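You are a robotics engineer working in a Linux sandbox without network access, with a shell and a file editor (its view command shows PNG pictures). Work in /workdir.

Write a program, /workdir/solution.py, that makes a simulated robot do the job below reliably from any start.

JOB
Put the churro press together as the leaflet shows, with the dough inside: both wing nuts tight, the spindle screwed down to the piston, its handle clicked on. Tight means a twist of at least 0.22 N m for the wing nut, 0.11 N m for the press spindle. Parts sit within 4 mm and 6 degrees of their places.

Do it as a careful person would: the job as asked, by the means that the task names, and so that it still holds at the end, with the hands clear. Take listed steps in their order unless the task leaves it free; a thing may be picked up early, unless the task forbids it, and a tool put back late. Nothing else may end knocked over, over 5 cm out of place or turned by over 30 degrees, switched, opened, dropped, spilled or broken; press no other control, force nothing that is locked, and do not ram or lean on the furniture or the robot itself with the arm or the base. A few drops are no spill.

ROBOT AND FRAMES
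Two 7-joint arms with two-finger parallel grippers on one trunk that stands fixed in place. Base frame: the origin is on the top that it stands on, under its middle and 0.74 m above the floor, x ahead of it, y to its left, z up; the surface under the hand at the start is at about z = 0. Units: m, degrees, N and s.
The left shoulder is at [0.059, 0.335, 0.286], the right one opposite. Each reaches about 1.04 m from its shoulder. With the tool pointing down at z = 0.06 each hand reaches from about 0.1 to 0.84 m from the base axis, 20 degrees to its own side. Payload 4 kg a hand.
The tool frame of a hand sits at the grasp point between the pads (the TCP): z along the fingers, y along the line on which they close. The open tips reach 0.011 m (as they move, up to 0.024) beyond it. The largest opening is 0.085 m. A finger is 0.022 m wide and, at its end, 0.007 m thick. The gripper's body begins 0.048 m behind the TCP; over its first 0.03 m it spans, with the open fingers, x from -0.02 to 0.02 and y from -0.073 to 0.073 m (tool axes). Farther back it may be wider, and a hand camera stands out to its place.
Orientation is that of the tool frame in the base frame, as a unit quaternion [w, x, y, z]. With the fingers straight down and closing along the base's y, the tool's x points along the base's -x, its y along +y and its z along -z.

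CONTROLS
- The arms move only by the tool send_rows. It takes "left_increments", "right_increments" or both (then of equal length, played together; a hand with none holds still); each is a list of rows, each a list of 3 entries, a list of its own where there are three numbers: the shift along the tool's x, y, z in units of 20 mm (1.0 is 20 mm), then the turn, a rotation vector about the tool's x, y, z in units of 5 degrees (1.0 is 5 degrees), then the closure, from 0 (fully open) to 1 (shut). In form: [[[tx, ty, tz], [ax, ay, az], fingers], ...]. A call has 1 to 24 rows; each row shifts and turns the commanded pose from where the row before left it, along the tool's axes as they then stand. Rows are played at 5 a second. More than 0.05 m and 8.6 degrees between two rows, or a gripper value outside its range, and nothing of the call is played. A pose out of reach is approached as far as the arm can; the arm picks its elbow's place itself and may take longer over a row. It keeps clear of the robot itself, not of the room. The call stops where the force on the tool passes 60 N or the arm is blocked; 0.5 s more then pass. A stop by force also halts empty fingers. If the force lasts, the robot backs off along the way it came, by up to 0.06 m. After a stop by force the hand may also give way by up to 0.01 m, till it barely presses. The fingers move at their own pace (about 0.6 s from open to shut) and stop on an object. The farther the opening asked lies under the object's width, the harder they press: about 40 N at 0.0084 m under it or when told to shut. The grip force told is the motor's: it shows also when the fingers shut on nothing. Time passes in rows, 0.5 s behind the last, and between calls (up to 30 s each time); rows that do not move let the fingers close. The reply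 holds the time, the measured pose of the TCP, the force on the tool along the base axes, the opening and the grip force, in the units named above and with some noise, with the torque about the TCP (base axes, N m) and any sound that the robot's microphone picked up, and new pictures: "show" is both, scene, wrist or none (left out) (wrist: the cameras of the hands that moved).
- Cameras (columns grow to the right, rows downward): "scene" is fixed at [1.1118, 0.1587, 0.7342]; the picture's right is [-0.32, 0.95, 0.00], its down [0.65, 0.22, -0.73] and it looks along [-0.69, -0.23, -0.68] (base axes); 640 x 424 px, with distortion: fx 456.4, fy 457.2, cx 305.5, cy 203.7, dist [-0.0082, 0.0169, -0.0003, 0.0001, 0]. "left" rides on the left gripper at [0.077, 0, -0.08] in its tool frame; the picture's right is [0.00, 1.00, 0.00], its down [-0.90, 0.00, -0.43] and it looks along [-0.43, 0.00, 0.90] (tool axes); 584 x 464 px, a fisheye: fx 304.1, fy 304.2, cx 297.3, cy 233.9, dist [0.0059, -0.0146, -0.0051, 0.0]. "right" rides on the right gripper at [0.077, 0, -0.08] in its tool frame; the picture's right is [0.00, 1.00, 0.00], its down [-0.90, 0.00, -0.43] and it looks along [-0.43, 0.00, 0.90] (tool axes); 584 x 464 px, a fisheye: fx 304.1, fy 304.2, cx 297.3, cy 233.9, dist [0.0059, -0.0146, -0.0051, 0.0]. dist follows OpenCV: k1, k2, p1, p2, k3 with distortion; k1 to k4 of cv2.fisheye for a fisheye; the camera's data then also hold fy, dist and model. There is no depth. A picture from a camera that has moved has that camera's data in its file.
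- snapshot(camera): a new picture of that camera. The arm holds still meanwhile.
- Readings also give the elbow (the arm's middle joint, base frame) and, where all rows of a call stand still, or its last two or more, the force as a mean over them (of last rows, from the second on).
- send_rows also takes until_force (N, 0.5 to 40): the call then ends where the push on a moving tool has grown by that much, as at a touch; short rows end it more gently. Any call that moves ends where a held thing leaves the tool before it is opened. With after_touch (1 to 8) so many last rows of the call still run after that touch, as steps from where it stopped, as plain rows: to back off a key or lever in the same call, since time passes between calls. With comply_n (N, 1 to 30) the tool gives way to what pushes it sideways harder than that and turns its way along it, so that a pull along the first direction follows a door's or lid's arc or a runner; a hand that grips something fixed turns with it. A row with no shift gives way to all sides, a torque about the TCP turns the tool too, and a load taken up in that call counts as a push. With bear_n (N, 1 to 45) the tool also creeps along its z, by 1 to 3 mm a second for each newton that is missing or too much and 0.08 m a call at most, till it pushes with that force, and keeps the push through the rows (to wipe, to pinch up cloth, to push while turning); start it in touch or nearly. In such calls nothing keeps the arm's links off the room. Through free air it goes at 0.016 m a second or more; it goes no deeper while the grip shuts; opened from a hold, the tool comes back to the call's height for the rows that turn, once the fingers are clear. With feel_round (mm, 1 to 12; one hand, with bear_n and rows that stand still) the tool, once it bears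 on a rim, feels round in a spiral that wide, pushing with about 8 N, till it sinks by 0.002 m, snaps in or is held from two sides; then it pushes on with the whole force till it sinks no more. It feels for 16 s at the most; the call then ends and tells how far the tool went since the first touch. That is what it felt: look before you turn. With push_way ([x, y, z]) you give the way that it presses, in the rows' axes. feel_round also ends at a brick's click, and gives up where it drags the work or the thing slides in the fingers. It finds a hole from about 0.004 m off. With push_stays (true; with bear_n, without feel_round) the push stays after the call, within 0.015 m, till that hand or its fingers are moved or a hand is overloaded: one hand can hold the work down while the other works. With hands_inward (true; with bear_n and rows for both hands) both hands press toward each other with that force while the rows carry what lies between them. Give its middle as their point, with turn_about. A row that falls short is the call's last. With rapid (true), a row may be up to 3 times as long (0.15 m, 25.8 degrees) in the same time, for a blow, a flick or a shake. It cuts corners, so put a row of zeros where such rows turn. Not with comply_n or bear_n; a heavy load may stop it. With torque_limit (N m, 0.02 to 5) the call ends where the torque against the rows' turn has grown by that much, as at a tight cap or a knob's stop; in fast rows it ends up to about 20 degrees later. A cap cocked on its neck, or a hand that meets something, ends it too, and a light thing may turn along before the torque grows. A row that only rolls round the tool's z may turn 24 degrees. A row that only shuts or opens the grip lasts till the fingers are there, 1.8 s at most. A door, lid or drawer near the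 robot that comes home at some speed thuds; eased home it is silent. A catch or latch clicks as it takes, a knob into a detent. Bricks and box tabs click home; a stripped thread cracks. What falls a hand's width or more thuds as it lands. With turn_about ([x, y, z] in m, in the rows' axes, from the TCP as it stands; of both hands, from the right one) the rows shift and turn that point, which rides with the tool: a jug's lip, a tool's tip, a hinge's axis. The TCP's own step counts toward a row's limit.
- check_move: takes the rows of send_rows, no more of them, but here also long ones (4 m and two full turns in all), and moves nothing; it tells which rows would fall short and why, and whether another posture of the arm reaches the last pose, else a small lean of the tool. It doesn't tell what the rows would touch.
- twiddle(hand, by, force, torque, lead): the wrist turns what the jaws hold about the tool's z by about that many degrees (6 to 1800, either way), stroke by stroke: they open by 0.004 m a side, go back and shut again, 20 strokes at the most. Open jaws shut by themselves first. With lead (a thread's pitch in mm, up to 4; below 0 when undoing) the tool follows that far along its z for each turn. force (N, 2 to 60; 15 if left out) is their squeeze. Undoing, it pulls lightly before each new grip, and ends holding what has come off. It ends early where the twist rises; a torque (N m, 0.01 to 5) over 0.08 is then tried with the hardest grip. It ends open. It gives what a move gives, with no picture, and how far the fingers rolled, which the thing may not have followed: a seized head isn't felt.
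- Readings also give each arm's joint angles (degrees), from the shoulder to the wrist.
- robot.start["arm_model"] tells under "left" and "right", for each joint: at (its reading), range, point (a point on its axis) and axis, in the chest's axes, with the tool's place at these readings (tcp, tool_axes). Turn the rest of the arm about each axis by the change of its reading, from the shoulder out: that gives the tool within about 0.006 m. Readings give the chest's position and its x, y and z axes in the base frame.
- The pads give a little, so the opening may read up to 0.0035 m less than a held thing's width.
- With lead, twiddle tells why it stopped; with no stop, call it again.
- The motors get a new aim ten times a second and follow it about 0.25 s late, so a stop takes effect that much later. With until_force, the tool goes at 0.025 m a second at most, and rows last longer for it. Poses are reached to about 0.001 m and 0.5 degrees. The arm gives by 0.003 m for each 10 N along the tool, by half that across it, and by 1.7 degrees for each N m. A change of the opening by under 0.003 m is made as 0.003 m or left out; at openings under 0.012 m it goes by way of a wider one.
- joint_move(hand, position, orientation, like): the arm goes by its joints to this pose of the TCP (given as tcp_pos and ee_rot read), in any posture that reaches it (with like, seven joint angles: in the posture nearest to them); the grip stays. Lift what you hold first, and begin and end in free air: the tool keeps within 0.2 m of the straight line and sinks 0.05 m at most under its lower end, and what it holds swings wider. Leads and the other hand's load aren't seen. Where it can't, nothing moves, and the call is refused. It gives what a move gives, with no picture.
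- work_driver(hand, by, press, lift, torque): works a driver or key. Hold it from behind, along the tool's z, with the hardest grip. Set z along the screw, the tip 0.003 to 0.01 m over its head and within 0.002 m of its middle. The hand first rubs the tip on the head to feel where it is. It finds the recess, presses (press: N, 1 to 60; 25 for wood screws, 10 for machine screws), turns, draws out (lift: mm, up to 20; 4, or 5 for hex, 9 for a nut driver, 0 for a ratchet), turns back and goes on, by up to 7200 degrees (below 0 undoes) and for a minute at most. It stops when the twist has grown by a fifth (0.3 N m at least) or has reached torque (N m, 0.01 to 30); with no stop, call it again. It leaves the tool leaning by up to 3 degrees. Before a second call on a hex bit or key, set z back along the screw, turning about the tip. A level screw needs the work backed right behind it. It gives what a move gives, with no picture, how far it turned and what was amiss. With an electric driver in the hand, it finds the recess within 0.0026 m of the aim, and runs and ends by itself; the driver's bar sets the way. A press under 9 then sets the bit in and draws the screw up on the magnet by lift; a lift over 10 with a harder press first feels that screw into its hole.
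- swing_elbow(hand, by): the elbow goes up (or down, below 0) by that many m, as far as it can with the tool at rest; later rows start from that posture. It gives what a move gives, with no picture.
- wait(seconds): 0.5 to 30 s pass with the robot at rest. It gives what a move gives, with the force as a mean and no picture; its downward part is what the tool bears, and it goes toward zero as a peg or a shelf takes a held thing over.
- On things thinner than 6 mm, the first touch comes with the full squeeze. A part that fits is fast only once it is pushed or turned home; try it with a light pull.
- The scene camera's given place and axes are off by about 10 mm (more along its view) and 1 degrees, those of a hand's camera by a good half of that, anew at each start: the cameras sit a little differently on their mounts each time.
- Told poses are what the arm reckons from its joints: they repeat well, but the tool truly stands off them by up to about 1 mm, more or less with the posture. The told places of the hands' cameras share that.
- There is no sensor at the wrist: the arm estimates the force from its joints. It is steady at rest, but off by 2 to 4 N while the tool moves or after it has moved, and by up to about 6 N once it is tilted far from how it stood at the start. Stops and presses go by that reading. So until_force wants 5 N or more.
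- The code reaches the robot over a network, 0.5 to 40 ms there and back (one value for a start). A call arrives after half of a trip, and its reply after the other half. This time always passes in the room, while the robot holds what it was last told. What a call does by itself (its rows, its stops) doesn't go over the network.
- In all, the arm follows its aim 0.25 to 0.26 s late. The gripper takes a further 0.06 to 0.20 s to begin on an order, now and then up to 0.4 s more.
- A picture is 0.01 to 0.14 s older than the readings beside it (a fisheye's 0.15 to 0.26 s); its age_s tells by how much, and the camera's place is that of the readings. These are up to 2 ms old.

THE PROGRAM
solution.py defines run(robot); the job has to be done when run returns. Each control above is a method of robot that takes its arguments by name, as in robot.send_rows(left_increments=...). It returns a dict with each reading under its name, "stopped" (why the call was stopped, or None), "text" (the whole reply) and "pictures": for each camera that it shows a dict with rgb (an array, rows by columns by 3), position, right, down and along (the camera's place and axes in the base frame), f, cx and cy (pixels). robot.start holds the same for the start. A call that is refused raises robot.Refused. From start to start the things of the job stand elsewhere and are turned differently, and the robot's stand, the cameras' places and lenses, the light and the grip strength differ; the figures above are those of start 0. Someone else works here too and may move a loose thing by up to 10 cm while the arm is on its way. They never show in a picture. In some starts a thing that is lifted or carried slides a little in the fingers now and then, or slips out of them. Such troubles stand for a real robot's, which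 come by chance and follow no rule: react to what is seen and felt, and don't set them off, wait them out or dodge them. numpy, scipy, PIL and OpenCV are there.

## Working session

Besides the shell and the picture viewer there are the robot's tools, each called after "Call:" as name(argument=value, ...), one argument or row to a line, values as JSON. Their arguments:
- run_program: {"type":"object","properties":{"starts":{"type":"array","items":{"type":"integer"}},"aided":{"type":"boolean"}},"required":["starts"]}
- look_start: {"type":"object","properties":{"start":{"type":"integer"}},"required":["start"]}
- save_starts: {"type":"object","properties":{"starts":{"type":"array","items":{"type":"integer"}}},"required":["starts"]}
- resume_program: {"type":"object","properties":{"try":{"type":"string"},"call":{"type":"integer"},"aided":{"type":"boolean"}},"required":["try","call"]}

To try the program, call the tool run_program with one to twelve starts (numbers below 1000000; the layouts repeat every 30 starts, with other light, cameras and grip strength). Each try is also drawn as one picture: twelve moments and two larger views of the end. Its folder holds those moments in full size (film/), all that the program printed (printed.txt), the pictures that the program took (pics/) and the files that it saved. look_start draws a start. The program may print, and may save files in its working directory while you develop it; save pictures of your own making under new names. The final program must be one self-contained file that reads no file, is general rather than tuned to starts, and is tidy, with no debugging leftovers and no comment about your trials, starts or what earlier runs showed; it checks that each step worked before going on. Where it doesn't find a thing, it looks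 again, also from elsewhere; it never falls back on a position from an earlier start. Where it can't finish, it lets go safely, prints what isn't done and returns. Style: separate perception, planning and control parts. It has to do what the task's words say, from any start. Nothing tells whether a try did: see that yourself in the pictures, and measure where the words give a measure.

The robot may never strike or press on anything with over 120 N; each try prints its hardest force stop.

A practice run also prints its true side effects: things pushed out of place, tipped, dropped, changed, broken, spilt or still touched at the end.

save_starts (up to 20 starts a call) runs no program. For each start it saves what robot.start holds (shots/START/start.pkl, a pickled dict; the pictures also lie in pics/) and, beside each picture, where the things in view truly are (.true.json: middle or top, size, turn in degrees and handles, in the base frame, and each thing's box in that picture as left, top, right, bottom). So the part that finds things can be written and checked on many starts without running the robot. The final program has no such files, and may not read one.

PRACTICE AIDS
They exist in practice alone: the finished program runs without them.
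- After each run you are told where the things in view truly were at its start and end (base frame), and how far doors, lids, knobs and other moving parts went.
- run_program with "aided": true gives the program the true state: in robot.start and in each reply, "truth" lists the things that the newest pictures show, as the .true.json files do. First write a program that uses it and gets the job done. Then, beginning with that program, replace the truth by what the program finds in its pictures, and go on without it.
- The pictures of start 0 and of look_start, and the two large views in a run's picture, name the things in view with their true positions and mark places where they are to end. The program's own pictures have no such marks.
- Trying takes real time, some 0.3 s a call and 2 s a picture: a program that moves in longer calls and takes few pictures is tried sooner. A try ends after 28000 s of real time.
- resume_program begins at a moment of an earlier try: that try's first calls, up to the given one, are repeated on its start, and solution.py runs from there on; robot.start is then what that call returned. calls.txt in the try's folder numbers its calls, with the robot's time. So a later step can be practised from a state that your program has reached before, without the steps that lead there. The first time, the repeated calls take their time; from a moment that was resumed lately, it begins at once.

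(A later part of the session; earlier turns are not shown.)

View /workdir/pics/t.png

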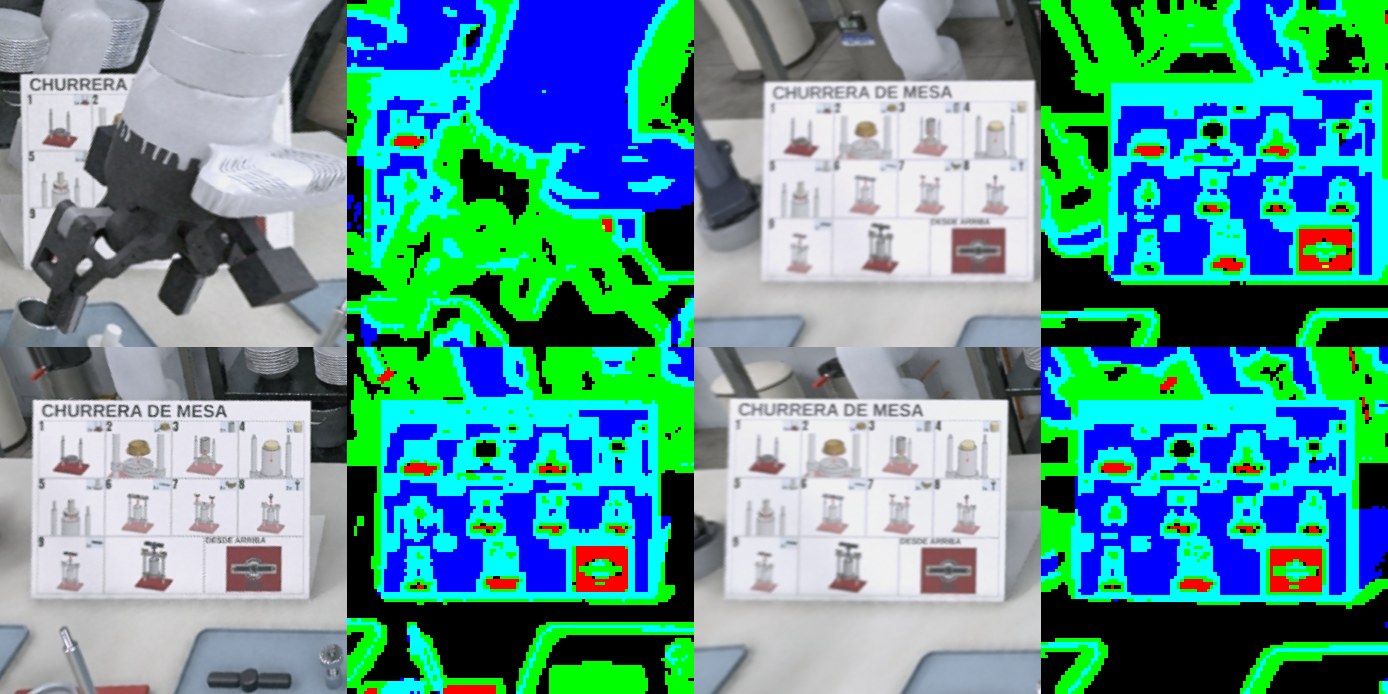

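```bash
cd /workdir; wc -l src/*; cat mk.sh; cat src/1_models.py
```

```text
  375 src/1_models.py
  395 src/2_perception.py
  135 src/3_planning.py
  136 src/4_control.py
  450 src/5_job.py
 1491 total
#!/bin/sh
cd /workdir; cat src/[1-9]_*.py > solution.py
if [ "$1" != final ]; then cat dev/hook.py >> solution.py; for m in "$@"; do cat dev/$m.py >> solution.py; done; fi
python -m py_compile solution.py && wc -l solution.py
"""Puts the churro press together with two arms and their wrist cameras.

The file has five parts: the models of the things, perception, planning, arm control and the job itself.
Poses are 4 x 4 matrices in the base frame; a thing's own frame has its origin in the middle of its foot.
"""
from contextlib import suppress
from dataclasses import dataclass
from functools import lru_cache
from itertools import product

import cv2
import numpy as np
from numpy.lib.stride_tricks import sliding_window_view
from numpy.linalg import inv, norm
from scipy.ndimage import gaussian_filter1d
from scipy.spatial.transform import Rotation

MM = 0.001
SIDES = ("left", "right")


class Setback(Exception):
    """A step did not come off; it may be tried again."""


class Slipped(Setback):
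    """The held part has left the fingers."""


class Stuck(Exception):
    """The job cannot go on."""


# ======================================================================================================
# Geometry and models
# ======================================================================================================

def frame(position=(0, 0, 0), rotation=np.eye(3)):
    pose = np.eye(4)
    pose[:3, :3], pose[:3, 3] = rotation, position
    return pose


def shift(x=0.0, y=0.0, z=0.0):
    return frame((x, y, z))


def turn(axis, degrees):
    return frame(rotation=Rotation.from_euler(axis, degrees, degrees=True).as_matrix())


def nudge(six):
    """The pose given by a shift and a rotation vector."""
    return frame(six[:3], Rotation.from_rotvec(six[3:]).as_matrix())


def carry(pose, points):
    return np.asarray(points) @ pose[:3, :3].T + pose[:3, 3]


def raised(pose, by):
    return shift(z=by) @ pose


def at_height(pose, z):
    return raised(pose, z - pose[2, 3])


def wrap(degrees):
    return (degrees + 180.0) % 360.0 - 180.0


def heading(pose):
    return np.degrees(np.arctan2(pose[1, 0], pose[0, 0]))


def slant(pose):
    return np.degrees(np.arccos(np.clip(pose[2, 2], -1, 1)))


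def apart(a, b):
    """Distance and angle in degrees between two poses."""
    return norm(a[:3, 3] - b[:3, 3]), np.degrees(Rotation.from_matrix(a[:3, :3].T @ b[:3, :3]).magnitude())


def upright(pose):
    return shift(*pose[:3, 3]) @ turn("z", heading(pose))


def circle(x, y, z, radius):
    """Points and tangents along a level circle."""
    angle = np.linspace(0, 2 * np.pi, int(np.clip(2800 * radius, 20, 64)), endpoint=False)
    c, s, zero = np.cos(angle), np.sin(angle), 0 * angle
    return np.stack([x + radius * c, y + radius * s, z + zero], 1), np.stack([-s, c, zero], 1)


def line(a, b):
    """Points and tangents along a straight edge, short of its ends."""
    a, way = np.array(a), np.subtract(b, a)
    along = np.linspace(0.12, 0.88, int(np.clip(250 * norm(way), 3, 18)))
    return a + along[:, None] * way, np.tile(way / norm(way), (len(along), 1))


def slab(start, way, low, high):
    """The stretch of each ray that lies between two planes."""
    way = np.where(np.abs(way) < 1e-9, 1e-9, way)
    a, b = (low - start) / way, (high - start) / way
    return np.minimum(a, b), np.maximum(a, b)


class Round:
    """An upright cylinder or tube, given in mm.

    edges names the lines that show in a picture: t top, f foot, b and u the bore's upper and under mouth, s sides.
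    """

    def __init__(self, radius, foot, top, edges="", colour=None, bore=0, x=0):
        self.radius, self.foot, self.top, self.bore, self.x = (MM * v for v in (radius, foot, top, bore, x))
        self.edges, self.colour = edges, colour

    def lines(self, letters, eye=None):
        rings = {"t": (self.top, self.radius), "f": (self.foot, self.radius),
                 "b": (self.top, self.bore), "u": (self.foot, self.bore)}
        found = [circle(self.x, 0, *rings[letter]) for letter in letters if letter in rings]
        if "s" in letters and np.hypot(eye[0] - self.x, eye[1]) > 1.3 * self.radius:
            towards = np.arctan2(eye[1], eye[0] - self.x)
            spread = np.arccos(self.radius / np.hypot(eye[0] - self.x, eye[1]))
            for angle in (towards - spread, towards + spread):
                x, y = self.x + self.radius * np.cos(angle), self.radius * np.sin(angle)
                found.append(line((x, y, self.foot), (x, y, self.top)))
        return found

    def face(self):
        return circle(self.x, 0, self.top, (self.radius + max(self.bore, 0.3 * self.radius)) / 2)[0][::2]

    def distance(self, points):
        return np.maximum(np.hypot(points[:, 0] - self.x, points[:, 1]) - self.radius,
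                          np.maximum(self.foot - points[:, 2], points[:, 2] - self.top))

    def stops(self, start, way, grow):
        """Which of the rays from start to start + way pass through it."""
        flat, flat_way = start[:, :2] - (self.x, 0), way[:, :2]
        a, b = (flat_way ** 2).sum(1) + 1e-12, (flat * flat_way).sum(1)

        def inside(radius):
            half = np.sqrt(np.maximum(b * b - a * ((flat ** 2).sum(1) - radius ** 2), 0))
            return (-b - half) / a, (-b + half) / a

        low, high = slab(start[:, 2], way[:, 2], self.foot - grow, self.top + grow)
        enters, leaves = inside(self.radius + grow)
        enters, leaves = np.maximum(np.maximum(low, enters), 0), np.minimum(np.minimum(high, leaves), 1)
        hit = enters < leaves
        if self.bore:
            opens, closes = inside(self.bore - grow)
            hit &= (enters < opens) | (leaves > closes)
        return hit


class Block:
    """A box between the given limits in mm; edges as for Round."""

    def __init__(self, xs, ys, zs, edges="", colour=None):
        self.low, self.high = MM * np.sort(np.array([xs, ys, zs], float)).T
        self.foot, self.top, self.edges, self.colour = self.low[2], self.high[2], edges, colour

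    def lines(self, letters, eye=None):
        (x0, y0, _), (x1, y1, _) = self.low, self.high
        corners = [(x0, y0), (x1, y0), (x1, y1), (x0, y1)]
        level = [line((*corners[i - 1], z), (*corners[i], z))
                 for letter, z in (("t", self.top), ("f", self.foot)) if letter in letters for i in range(4)]
        return level + [line((*corner, self.foot), (*corner, self.top)) for corner in corners if "s" in letters]

    def face(self):
        middle, size = (self.low + self.high) / 2, self.high - self.low
        xs, ys = (middle[i] + size[i] * np.linspace(-0.38, 0.38, count) if count > 1 else middle[i:i + 1]
                  for i, count in enumerate(np.clip(size[:2] / (6, 14) / MM, (4, 1), 7).astype(int)))
        return np.array([(x, y, self.top) for x in xs for y in ys])

    def distance(self, points):
        return np.maximum(self.low - points, points - self.high).max(1)

    def stops(self, start, way, grow):
        enters, leaves = slab(start, way, self.low - grow, self.high + grow)
        return np.maximum(enters.max(1), 0) < np.minimum(leaves.min(1), 1)


class Laid:
    """A shape that is stretched, turned and shifted by a matrix."""

    def __init__(self, shape, matrix):
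        self.shape, self.matrix, self.back = shape, matrix, inv(matrix)
        self.edges, self.colour = shape.edges, shape.colour

    def lines(self, letters, eye=(0, 0, 0)):
        return [(carry(self.matrix, points), tangents @ self.matrix[:3, :3].T)
                for points, tangents in self.shape.lines(letters, carry(self.back, eye))]

    def face(self):
        return carry(self.matrix, self.shape.face())

    def stops(self, start, way, grow):
        return self.shape.stops(carry(self.back, start), way @ self.back[:3, :3].T, grow)


@dataclass(frozen=True, eq=False)
class Model:
    """What a thing looks like. A round one has no heading; the others look alike after half a turn."""
    shapes: tuple
    is_round: bool = False

    @property
    def height(self):
        return max(shape.top for shape in self.shapes)


@dataclass(eq=False)
class Thing:
    model: Model
    pose: np.ndarray
    worth: float = 0.0    # how well it fitted the picture it was last seen in, from 0 to 1

    @property
    def place(self):
        return self.pose[:3, 3]


def moved(things, by):
    return [Thing(thing.model, by @ thing.pose) for thing in things]


def facing(thing, yaw):
    """The thing's pose, given the heading nearest to yaw among those at which it looks the same."""
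    by = wrap(yaw - heading(thing.pose))
    return thing.pose @ turn("z", by if thing.model.is_round else 180 * (abs(by) > 90))


@lru_cache(maxsize=64)
def surface(model):
    """Points spread over the tops and sides of a model."""
    points = []
    for shape in model.shapes:
        rim = np.vstack([found for found, _ in shape.lines("t")])[::2]
        points += [shape.face(), *(rim - (0, 0, down) for down in np.arange(0, shape.top - shape.foot, 0.012))]
    return np.vstack(points)


@lru_cache(maxsize=64)
def rims(model):
    """Points along all level edges of a model."""
    return np.vstack([points for shape in model.shapes for points, _ in shape.lines("tf")])


def surfaces(things):
    return np.vstack([carry(thing.pose, surface(thing.model)) for thing in things])


def clearance(things, points):
    """The least distance from these things to these points, below zero where one is inside."""
    least = 0.1
    for thing in things:
        near = carry(inv(thing.pose), points[norm(points[:, :2] - thing.place[:2], axis=1) < 0.2])
        if len(near):
            least = min(least, *(shape.distance(near).min() for shape in thing.model.shapes))
    return least


STUD = 55
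STAND = Model((
    Block((-85, 85), (-70, 70), (0, 11.6), "tf", "red"),
    Round(34.3, 53, 73.4, "tb", bore=30.2), Round(31, 53, 62.5, "b", bore=17),
    *(shape for x in (-STUD, STUD) for shape in (
        Round(11, 48, 66, x=x), Block((0.6 * x, x), (-7, 7), (53, 63)),
        Round(7.2, 12, 66, x=x), Round(7.2, 66, 176.8, "ts", x=x), Round(3.9, 177, 203.5, "ts", x=x)))))
NOZZLE = Model((
    Round(27.6, 0, 3.7, "t", "brass", bore=23), Round(23.2, 4, 17.9, "ts", bore=17.9),
    Round(21.5, 17, 20.1, "b", "brass", bore=17.9), Round(18, 0, 4.9, "b", "brass", bore=12)), True)
BARREL = Model((Round(27.4, 0, 87.2, "tbs", bore=23.9),), True)
DOUGH = Model((Round(21.7, 2.8, 43, "tf"), Round(21.9, 4, 41, "s"), Round(19, 41, 45, "", "cream")), True)
PISTON = Model((Round(23.4, 1, 11.5, "tf", "pale", bore=9), Round(8.9, 11.5, 46.4, "ts", "pale")), True)
CROSSBAR = Model((
    Block((-70, 70), (-14.9, 14.9), (0.3, 13.7), "tf"), Round(10.9, 0, 14.8, "tb", "brass", bore=6.4),
    *(shape for x in (-1, 1) for shape in (
        Round(4.7, 13, 13.9, "t", x=x * STUD), Block((15 * x, 48 * x), (-14, 14), (12, 13.8), "", "pale")))))
NUT = Model((
    Round(8.3, 0.7, 11.5, "tfbs", "brass", bore=4.4),
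    *(shape for x in (-1, 1) for shape in (
        Block((8 * x, 14 * x), (-2, 2), (2, 14)), Block((13.5 * x, 17.9 * x), (-1.9, 1.9), (8, 18.8), "t", "brass")))))
SPINDLE = Model((
    Round(5.9, 22, 46, "s"), Round(14.6, 47, 58.2, "ts", "busy", bore=5), Round(4.8, 58, 70, "s"),
    Round(3.7, 70, 71.5, "t")), True)
HANDLE = Model((
    Round(11.7, 0.1, 16.5, "fs"), Round(10.1, 16.5, 20.3, "t", "black"),
    *(Block((12 * x, 53.8 * x), (-7.6, 7.6), (4.3, 14.9), "tf", "black") for x in (-1, 1))))

# The parts with the edges that show from any side, for when they have fallen.
WING = shift(12.3 * MM, 0, 11 * MM) @ turn("y", -56) @ turn("x", 90) @ np.diag([1.3, 0.7, 1, 1])
ALL_ROUND = {
    NOZZLE: Model((Round(27.6, 0, 3.7, "tfs", "brass"), Round(23.1, 4, 19, "tbs", "brass", bore=17.9)), True),
    BARREL: Model((Round(27.4, 0.4, 87.6, "tfbus", bore=23.9),), True),
    DOUGH: Model((Round(21.8, 0.8, 44.2, "tfs", "cream"),), True),
    PISTON: Model((Round(23.3, 0.3, 11.7, "tfs", "pale"), Round(8.9, 11.7, 47, "ts", "pale")), True),
    CROSSBAR: Model((
        Block((-70, 70), (-14.9, 14.9), (0.1, 13.9), "tfs", "pale"), Round(10.9, 0, 14.8, "tbu", "brass", bore=6.4),
        *(Round(4.7, 0.1, 13.9, "tf", x=x) for x in (-STUD, STUD)))),
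    NUT: Model((
        Round(8.3, 0.2, 11.8, "tfbus", "brass", bore=4.2),
        *(Laid(Round(7.5, -1.9, 1.9, "tf", "brass"), turn("z", yaw) @ WING) for yaw in (0, 180)))),
    SPINDLE: Model((Round(5.7, 0.3, 45, "fs", "busy"), Round(14.6, 45, 58, "tfs"), Round(4.8, 58, 71.5, "ts")), True),
    HANDLE: Model((
        Round(11.7, 0.2, 19.5, "tfus", "black", bore=5),
        *(Block((12 * x, 54.3 * x), (-7.4, 7.4), (4.6, 15.2), "tfs", "black") for x in (-1, 1)))),
}

TRAY_FLOOR = 4 * MM
FULL_GAP = 85.5 * MM
DOWN = frame(rotation=np.diag([-1.0, 1.0, -1.0]))


def tip_reach(gap):
    """How far the finger tips stand out beyond the TCP: they swing on arcs."""
    return -0.033 + np.sqrt(0.0575 ** 2 - (gap / 2 - 0.0055) ** 2)


def jaws(gap):
    """The front of the hand, which shows in its own camera, in the tool frame."""
    half, tip = gap / 2 / MM, tip_reach(gap) / MM
    fingers = (shape for y in (-1, 1) for shape in (
        Block((-11, 11), (y * half, y * (half + 8)), (tip - 12, tip)),
        Block((-12, 12), (y * half, y * (half + 20)), (tip - 42, tip - 12)),
        Block((-20, 20), (y * (half + 1), y * 75), (-100, tip - 42))))
    return Model((*fingers, Block((-20, 20), (-45, 45), (-100, -48)), Round(37.5, -140, -72)))


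@lru_cache(maxsize=64)
def gripper(gap):
    """The whole hand with its camera and wrist, in the tool frame."""
    return Model((*jaws(gap).shapes, Block((-56, -30), (-20, 20), (-118, -82)), Block((35, 98), (-16, 16), (-139, -84)),
                  Block((35, 70), (-45, 45), (-162, -139)), Round(47, -360, -140)))


@dataclass(frozen=True)
class Part:
    """How a part is held and where it goes. Lengths in mm; heights on the stand are those of the part's foot."""
    name: str
    model: Model
    width: float          # across the place where it is gripped
    tips: float           # height of the finger tips over its foot
    guide: str            # the thing that centres it
    entry: float          # height at which it meets its guide
    release: float        # height at which it is let go
    seat: float           # height at which it ends
    x: float = 0          # offset along the line of the posts
    squeeze: float = 0    # opening that holds it; 0 is the full grip
    spread: float = 24    # extra opening for the approach
    pitch: float = 0      # of its thread
    twist: float = 0      # N m that the wrist must be seen to shed as it lets go of the tightened part
    on_dough: bool = False

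    @property
    def ways_round(self):
        """The headings on the stand at which it may be put in."""
        return range(0, 360, 15 if self.model.is_round or self.pitch else 180)


PARTS = (
    Part("nozzle", NOZZLE, 45.7, 12, "stand", 73.4, 63, 63),
    Part("barrel", BARREL, 54.8, 63, "nozzle", 83, 67, 67, spread=22),
    Part("dough", DOUGH, 44.4, 31, "barrel", 155, 127, 83, squeeze=41.2, on_dough=True),
    Part("piston", PISTON, 17.7, 31, "barrel", 155, 130, 128, on_dough=True),
    Part("crossbar", CROSSBAR, 29.9, 2.5, "stand", 205, 178, 178),
    Part("first wing nut", NUT, 16.7, 2.5, "stand", 205, 199.5, 192, x=STUD, pitch=1.25, twist=0.3),
    Part("second wing nut", NUT, 16.7, 2.5, "stand", 205, 199.5, 192, x=-STUD, pitch=1.25, twist=0.3),
    Part("spindle", SPINDLE, 29.6, 45, "crossbar", 192, 186.5, 176, pitch=1.75, twist=0.18),
    Part("handle", HANDLE, 24, 2.5, "spindle", 248, 237, 236),
)
```

```bash
cd /workdir; cat src/2_perception.py
```

```text
# ======================================================================================================
# Perception
# ======================================================================================================

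# Each colour is a range of brightness, of red over green and of yellow over blue (logarithms, the table is 0).
COLOURS = {
    "red": ((-3, 0.3), (0.3, 3), (-0.1, 1.2)),
    "brass": ((-2.5, 0.6), (0, 0.6), (0.38, 5)),
    "cream": ((-1.0, 0.7), (0, 0.2), (0.11, 0.45)),
    "pale": ((-0.75, 0.8), (-0.12, 0.05), (-0.17, -0.02)),
    "black": ((-4, -0.75), (-0.4, 0.15), (-0.4, 0.15)),
    "tray": ((-1.0, 0), (-0.3, -0.08), (-0.38, -0.14)),
}
GOOD_FIT = 0.55
FEWEST_POINTS = 18

# How far a fit may move a thing along and turn it about its own axes (m, radians).
ON_TABLE = np.array([0.006, 0.006, 0.0015, 0.004, 0.004, 0.15])
ON_PRESS = np.array([0.004, 0.004, 0.001, 0.004, 0.004, 0.05])
IN_HAND = np.array([0.002, 0.002, 0.0004, 0.004, 0.006, 0.02])
UNCALIBRATED = np.array([0.012, 0.012, 0.015, 0.04, 0.04, 0.1])
LOOSELY = np.array([0.006, 0.006, 0.006, 0.08, 0.08, 0.2])
MOUNT = np.array([0.006, 0.006, 0.006, 0.012, 0.012, 0.012])


class Camera:
    """What is learnt about one camera: the colour of the table in its pictures and how it sits on its mount."""

    def __init__(self, picture):
        pixels = np.log(picture["rgb"][::4, ::4].reshape(-1, 3) + 1.0)
        light = pixels.mean(1)
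        pixels = pixels[(light >= np.percentile(light, 75)) & (light <= np.percentile(light, 97))]
        warmth = pixels[:, 0] - pixels[:, 2]
        low, high = np.percentile(warmth, [45, 90])
        self.white = np.exp(np.median(pixels[(warmth >= low) & (warmth <= high)], 0))
        self.mount = np.eye(4)


class View:
    """One picture, with the hand that shows in it."""

    def __init__(self, picture, camera, hand=None):
        self.picture, self.camera, self.hand = picture, camera, hand
        self.told = frame(picture["position"], np.stack([picture[k] for k in ("right", "down", "along")], 1))
        self.image = ((picture["rgb"] + 1.0) / camera.white).astype(np.float32)

    @property
    def eye(self):
        return (self.told @ self.camera.mount)[:3, 3]

    def project(self, points, mount=None):
        lens, k = self.picture, self.picture["dist"]
        pose = self.told @ (self.camera.mount if mount is None else mount)
        x, y, z = np.moveaxis(carry(inv(pose), points), -1, 0)
        if lens["model"] == "fisheye":
            radius = np.maximum(np.hypot(x, y), 1e-9)
            angle = np.arctan2(radius, z)
            scale = angle * np.polyval([*k[::-1], 1], angle ** 2) / radius
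        else:
            z = np.maximum(z, 1e-3)
            scale = np.polyval([k[4], k[1], k[0], 1], np.minimum((x * x + y * y) / (z * z), 2)) / z
        return np.stack([lens["cx"] + lens["f"] * x * scale, lens["cy"] + lens["fy"] * y * scale], -1)

    def frames(self, pixels):
        size = np.array(self.image.shape[1::-1])
        return (np.abs(pixels - size / 2) < size / 2 - 6).all(-1) & (norm(pixels - size / 2, axis=-1) < 0.55 * size[0])

    def shows(self, points, others=()):
        """Which points lie in the picture with neither the hand nor another thing before them."""
        free = self.frames(self.project(points))
        for thing in [*others, self.hand] if self.hand else others:
            free &= ~hides(thing, points, self.eye, 0.7 * MM)
        return free

    def sample(self, pixels, image=None):
        pixels = np.clip(pixels, -50, 2000).astype(np.float32)
        return cv2.remap(self.image if image is None else image, pixels[..., 0], pixels[..., 1], cv2.INTER_LINEAR,
                         borderMode=cv2.BORDER_REPLICATE)

    def top_view(self, grid, plane):
        """The picture as it would look from straight above this plane if everything in it lay on the plane."""
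        pixels = self.project(carry(plane, np.dstack([grid, np.zeros(grid.shape[:2])])))
        inside = self.frames(pixels)
        step = np.median(norm(np.diff(pixels, axis=0), axis=2)[inside[1:]]) if inside[1:].any() else 1
        return self.sample(pixels, cv2.GaussianBlur(self.image, (0, 0), max(0.5, 0.4 * step))), inside


def hides(thing, points, eye, grow):
    to_own = inv(thing.pose)
    start = carry(to_own, points)
    way = carry(to_own, eye) - start
    return np.any([shape.stops(start, way, grow) for shape in thing.model.shapes], 0)


def has_colour(image, colour):
    """1 where the image has that colour, else 0. "busy" is the restless look of knurled steel."""
    if colour == "busy":
        grey = image.mean(-1)
        mean, square = cv2.blur(grey, (5, 5)), cv2.blur(grey * grey, (5, 5))
        return ((square - mean * mean > (0.1 * mean) ** 2) & (image[..., 0] < 1.25 * image[..., 2])).astype(np.float32)
    red, green, blue = np.moveaxis(np.log(np.maximum(image, 1e-3)), -1, 0)
    values = ((red + green + blue) / 3, red - green, (red + green) / 2 - blue)
    return np.all([(v > low) & (v < high) for v, (low, high) in zip(values, COLOURS[colour])], 0).astype(np.float32)


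def square_grid(centre, radius, step):
    line_up = np.arange(-round(radius / step), round(radius / step) + 1) * step
    return np.stack(np.meshgrid(centre[0] + line_up, centre[1] + line_up, indexing="ij"), -1)


def edge_directions(image):
    """The direction of the edge at each pixel as cosine and sine of twice its angle, faded where it is weak."""
    along_x, along_y = (cv2.Sobel(np.sqrt(image), cv2.CV_32F, dx, dy) / 8 for dx, dy in ((0, 1), (1, 0)))
    xx, yy, xy = (along_x ** 2).sum(2), (along_y ** 2).sum(2), (along_x * along_y).sum(2)
    strength = xx + yy + 0.03 ** 2
    return (xx - yy) / strength, 2 * xy / strength


def propose(model, view, centre, radius, z, count, yaws=range(0, 180, 4)):
    """The likeliest upright poses within a square, from the model's level edges and colours."""
    step = max(1.5 * MM, 0.012 * max(norm(shape.lines("t")[0][0][0, :2]) for shape in model.shapes) * 2.2)
    rim = int(norm(rims(model)[:, :2], axis=1).max() / step) + 12
    grid = square_grid(centre, radius + rim * step, step)
    size = len(grid) - 2 * rim
    edges, paints = [], []
    for shape in model.shapes:
        lines = shape.lines([letter for letter in shape.edges if letter in "tb"])
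        if lines or shape.colour:
            image, inside = view.top_view(grid, shift(z=z + shape.top))
            cosine, sine = (channel * inside for channel in edge_directions(image))
            edges += [(cosine, sine, point, tangent) for points, tangents in lines
                      for point, tangent in zip(points[::2], tangents[::2])]
            if shape.colour:
                paint = has_colour(image, shape.colour) * inside
                paints += [(paint, point) for point in shape.face()]
    best, best_yaw = np.full((size, size), -np.inf), np.zeros((size, size))
    for yaw in [0] if model.is_round else yaws:
        spin = turn("z", yaw)[:2, :2]

        def window(channel, point):
            i, j = rim + np.rint(spin @ point[:2] / step).astype(int)
            return channel[i:i + size, j:j + size]

        score = np.zeros((size, size), np.float32)
        for cosine, sine, point, tangent in edges:
            angle = 2 * (np.arctan2(tangent[1], tangent[0]) + np.radians(yaw))
            score -= window(cosine, point) * float(np.cos(angle) / len(edges))
            score -= window(sine, point) * float(np.sin(angle) / len(edges))
        for paint, point in paints:
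            score += window(paint, point) / len(paints)
        best_yaw[score > best] = yaw
        best = np.maximum(best, score)
    poses, near = [], int(0.012 / step)
    for _ in range(count):
        i, j = np.unravel_index(np.argmax(best), best.shape)
        poses.append(shift(*grid[rim + i, rim + j], z) @ turn("z", best_yaw[i, j]))
        best[max(0, i - near):i + near + 1, max(0, j - near):j + near + 1] = -np.inf
    return poses


@dataclass
class Trace:
    """Points of a model's outline and the edges of one picture that they are paired with."""
    view: View
    points: np.ndarray
    pixels: np.ndarray
    normals: np.ndarray
    weights: np.ndarray

    def misses(self, pose, mount=None):
        return ((self.view.project(carry(pose, self.points), mount) - self.pixels) * self.normals).sum(1)


def near_edges(model, eye):
    """Points and tangents along the edges that the model does not itself hide from an eye in its own frame."""
    lines = [found for shape in model.shapes for found in shape.lines(shape.edges, eye)]
    points, tangents = (np.vstack(column) for column in zip(*lines))
    seen = ~hides(Thing(model, np.eye(4)), points, eye, -0.3 * MM)
    return points[seen], tangents[seen]


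def outline(thing, view, others):
    """The points of the thing's outline that the view shows, in its own frame, their pixels and normals there."""
    points, tangents = near_edges(thing.model, carry(inv(thing.pose), view.eye))
    world = carry(thing.pose, points)
    seen = view.shows(world, others)
    pixels = view.project(world[seen])
    along = view.project(carry(thing.pose, points + 1e-4 * tangents)[seen]) - pixels
    return points[seen], pixels, along[:, ::-1] * (-1, 1) / (norm(along, axis=1, keepdims=True) + 1e-12)


def edge_peaks(view, pixels, normals, span):
    """Steps across an outline and, for each of its points, how sure it is that an edge lies at each step."""
    steps = np.arange(-span - 2, span + 2.01, 0.25)
    across, along = pixels[:, None] + normals[:, None] * steps[:, None], normals[:, None, ::-1] * (1, -1)
    profile = sum(view.sample(across + k * along) for k in (-1, 0, 1)) / 3
    slope = 4 * norm(gaussian_filter1d(profile, 2.8, axis=1, order=1), axis=2)
    slope /= np.sqrt(gaussian_filter1d(profile.mean(2), 8, axis=1))
    peak = (slope >= np.roll(slope, 1, 1)) & (slope > np.roll(slope, -1, 1)) & (np.abs(steps) <= span)
    excess = np.maximum(slope - 0.02, 0)
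    return steps, peak * excess / (excess + 0.04)


def trace(thing, view, others, span=2):
    """Pairs each visible point of the thing's outline with an edge within span pixels."""
    points, pixels, normals = outline(thing, view, others)
    if len(points) == 0:
        return Trace(view, points, pixels, normals, np.zeros(0))
    steps, peaks = edge_peaks(view, pixels, normals, span)
    pick = np.argmax(peaks * np.exp(-0.85 * (steps / span) ** 2), 1)
    return Trace(view, points, pixels + normals * steps[pick, None], normals, peaks[np.arange(len(points)), pick])


def sweep(thing, view, others, slack):
    """Tries all shifts and headings within the slack and gives the one that puts most of the outline on edges."""
    points, pixels, normals = outline(thing, view, others)
    if len(points) == 0:
        return np.zeros(6)
    found = Trace(view, points, pixels, normals, None)
    rates = np.stack([found.misses(thing.pose @ nudge(1e-5 * unit)) / 1e-5 for unit in np.eye(6)])
    travel = np.sqrt((rates ** 2).mean(1)) * slack
    span = min(np.ceil(np.abs(rates.T * slack).sum(1).max()), 40)
    steps, peaks = edge_peaks(view, pixels, normals, span)
    best, rows = np.zeros(6), np.arange(len(points))
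    counts = np.clip(np.rint(travel / 0.8), 0, (9, 9, 3, 0, 0, 3)).astype(int)
    reach = slack * (counts > 0)
    for _ in range(2):
        pace = reach / np.maximum(counts, 1)
        blur = max(0.7, 0.5 * (pace * travel / np.maximum(slack, 1e-9)).max())
        merit = gaussian_filter1d(peaks, 4 * blur, axis=1) * 10 * blur
        tries = np.stack(np.meshgrid(*(np.arange(-n, n + 1) for n in counts)), -1).reshape(-1, 6) * pace + best
        index = np.clip(np.rint((tries @ rates - steps[0]) * 4), 0, len(steps) - 1).astype(int)
        score = np.minimum(merit, 1)[rows, index].mean(1) - 0.03 * ((tries / np.maximum(slack, 1e-9)) ** 2).sum(1)
        best, reach, counts = tries[np.argmax(score)], pace * 1.5, np.minimum(counts, 3)
    return best


def solve(misses, weights, slack, values, tolerance):
    """Robust least squares; slack tells how far each value is expected to stray from zero.

    Neighbouring edge points share their errors, so together they count only as a few dozen would.
    """
    for _ in range(3):
        miss = misses(values)
        slope = np.stack([(misses(values + 1e-5 * unit) - miss) / 1e-5 for unit in np.eye(len(values))], 1)
        trust = weights / (1 + (miss / tolerance) ** 2) * 400 / max(len(miss), 40)
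        firmness = 1 / np.maximum(slack, 1e-6) ** 2
        values = values - np.linalg.solve(slope.T * trust @ slope + np.diag(firmness),
                                          slope.T * trust @ miss + firmness * values)
    return values


def quality(thing, view, others):
    """From 0 to 1: how much of the outline lies on edges."""
    found = trace(thing, view, others)
    if len(found.points) < FEWEST_POINTS:
        return 0.0
    return np.mean((np.abs(found.misses(thing.pose)) < 1.1) * np.minimum(1, 3 * found.weights))


def likeness(thing, view, others):
    """From 0.2 to 1: how much of the thing's faces has its colour."""
    shares = []
    for shape in thing.model.shapes:
        if shape.colour in COLOURS:
            face = carry(thing.pose, shape.face())
            face = face[view.shows(face, others) & ~hides(thing, face, view.eye, -0.3 * MM)]
            if len(face):
                shares += list(has_colour(view.sample(view.project(face)[None]), shape.colour)[0])
    return min(1, 0.2 + np.mean(shares)) if shares else 1


def fit(thing, view, others, slack):
    """The thing, moved so that its outline lies on the picture's edges."""
    slack = slack * [1, 1, 1, 1, 1, not thing.model.is_round]
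    values = sweep(thing, view, others, slack)
    for _ in range(2):
        found = trace(Thing(thing.model, thing.pose @ nudge(values)), view, others)
        if len(found.points) < FEWEST_POINTS:
            return Thing(thing.model, thing.pose)
        values = solve(lambda v: found.misses(thing.pose @ nudge(v)), found.weights, slack / 2, values, 0.6)
    moved = Thing(thing.model, thing.pose @ nudge(values))
    moved.worth = quality(moved, view, others)
    return moved


def share_shown(thing, view, others):
    """How much of the thing's top the view shows."""
    tops = [points for shape in thing.model.shapes if shape.edges for points, _ in shape.lines("t")]
    return view.shows(carry(thing.pose, np.vstack(tops)), others).mean()


def search(model, view, centre, radius, z, others):
    """Things of this model that stand upright at about height z near the centre."""
    fits = [fit(Thing(model, pose), view, others, ON_TABLE) for pose in propose(model, view, centre, radius, z, 3)]
    for thing in fits:
        thing.worth *= likeness(thing, view, others)
    return [thing for thing in fits if thing.worth > GOOD_FIT and share_shown(thing, view, others) > 0.6]


def patches(views, colour, centre, radius):
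    """Middles and areas of the patches of one colour on the table, the largest first."""
    step = 5 * MM
    grid = square_grid(centre, radius, step)
    votes, seen = 0, 0
    for view in views:
        image, inside = view.top_view(grid, shift(z=TRAY_FLOOR))
        if view.hand:
            inside &= ~hides(view.hand, np.insert(grid.reshape(-1, 2), 2, 0, 1), view.eye, 0).reshape(inside.shape)
        votes, seen = votes + has_colour(image, colour) * inside, seen + inside
    mask = cv2.morphologyEx((votes > 0.45 * seen).astype(np.uint8), cv2.MORPH_OPEN, np.ones((3, 3)))
    _, _, stats, middles = cv2.connectedComponentsWithStats(mask)
    found = [(grid[0, 0] + step * middle[::-1], area * step ** 2) for middle, area in zip(middles[1:], stats[1:, 4])]
    return sorted(found, key=lambda patch: -patch[1])


def calibrate(camera, sightings, bench):
    """Finds the camera's mount from pictures of the stand that were taken with the hand turned differently.

    Each sighting is a view and the stand as fitted to that view alone. Gives the stand and the worst quality.
    """
    guess = bench.stand.pose
    stands = [Thing(STAND, facing(stand, heading(guess))) for _, stand in sightings]
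    views = [view for view, _ in sightings]
    slack, values = np.r_[0.02, 0.02, 0.0005, 0.002, 0.002, 0.1, MOUNT], np.zeros(12)
    traces = [trace(stand, view, bench.parts_on(stand)) for view, stand in zip(views, stands)]
    for tolerance in (20, 3, 0.7, 0.5, 0.5):
        values = solve(lambda v: np.concatenate([t.misses(guess @ nudge(v[:6]), nudge(v[6:])) for t in traces]),
                       4 * np.concatenate([t.weights for t in traces]), slack, values, tolerance)
        stand, camera.mount = Thing(STAND, guess @ nudge(values[:6])), nudge(values[6:])
        if tolerance < 3:
            traces = [trace(stand, view, bench.parts_on(stand)) for view in views]
    return stand, min(quality(stand, view, bench.parts_on(stand)) for view in views)


class Bench:
    """What is known of the things on the table."""

    def __init__(self):
        self.stand = None
        self.trays = []
        self.loose = []
        self.fitted = {}

    def parts_on(self, stand):
        """The fitted parts as they would lie on this stand."""
        pose = facing(stand, heading(self.stand.pose))
        return [Thing(part.model, pose @ on_stand) for part, on_stand in self.fitted.items()]

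    def press(self):
        """The stand and the parts on it, by name."""
        return {"stand": self.stand, **dict(zip((part.name for part in self.fitted), self.parts_on(self.stand)))}

    def things(self, without=None):
        return [thing for thing in [*self.press().values(), *self.loose] if thing is not without]

    def seat(self, part, height):
        """Where the part's foot lies at this height (mm) on the stand, centred on what guides it."""
        guide = self.press()[part.guide].pose
        centre = self.stand.pose if part.guide == "stand" else shift(*guide[:2, 3] - self.stand.place[:2]) @ self.stand.pose
        return centre @ shift(part.x * MM, 0, height * MM)

    def see_stand(self, view, held=()):
        """Brings the stand's pose up to date. Tells whether the view showed it."""
        def fitted(pose):
            stand = Thing(STAND, at_height(upright(facing(Thing(STAND, pose), heading(self.stand.pose))), 0))
            return fit(stand, view, [*self.parts_on(stand), *held], ON_PRESS)

        stand = fitted(self.stand.pose)
        if stand.worth < 0.7:
            stand = max(stand, *map(fitted, propose(STAND, view, self.stand.place, 0.12, 0, 2)), key=lambda s: s.worth)
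        if stand.worth > GOOD_FIT:
            self.stand = stand
        return stand.worth > GOOD_FIT

    def see_part(self, part, view, slack, held=()):
        """Fits a part that is on the stand."""
        press = self.press()
        thing = press.pop(part.name)
        return fit(thing, view, [*press.values(), *held], slack)

    def survey(self, view, centre, radius):
        """Brings the loose parts near the centre up to date."""
        wanted = [part.model for part in PARTS if part not in self.fitted]
        press = list(self.press().values())
        unseen = [thing for thing in self.loose
                  if np.abs(thing.place[:2] - centre[:2]).max() > radius or share_shown(thing, view, press) < 0.8]
        found = [thing for model in dict.fromkeys(wanted) for thing in search(model, view, centre, radius, TRAY_FLOOR, press)]
        self.loose = []
        for thing in sorted(found + unseen, key=lambda t: 0.05 * (t in unseen) - t.worth):
            if thing.model in wanted and clearance([thing], surfaces(self.things())) > -1 * MM:
                wanted.remove(thing.model)
                self.loose.append(thing)
```

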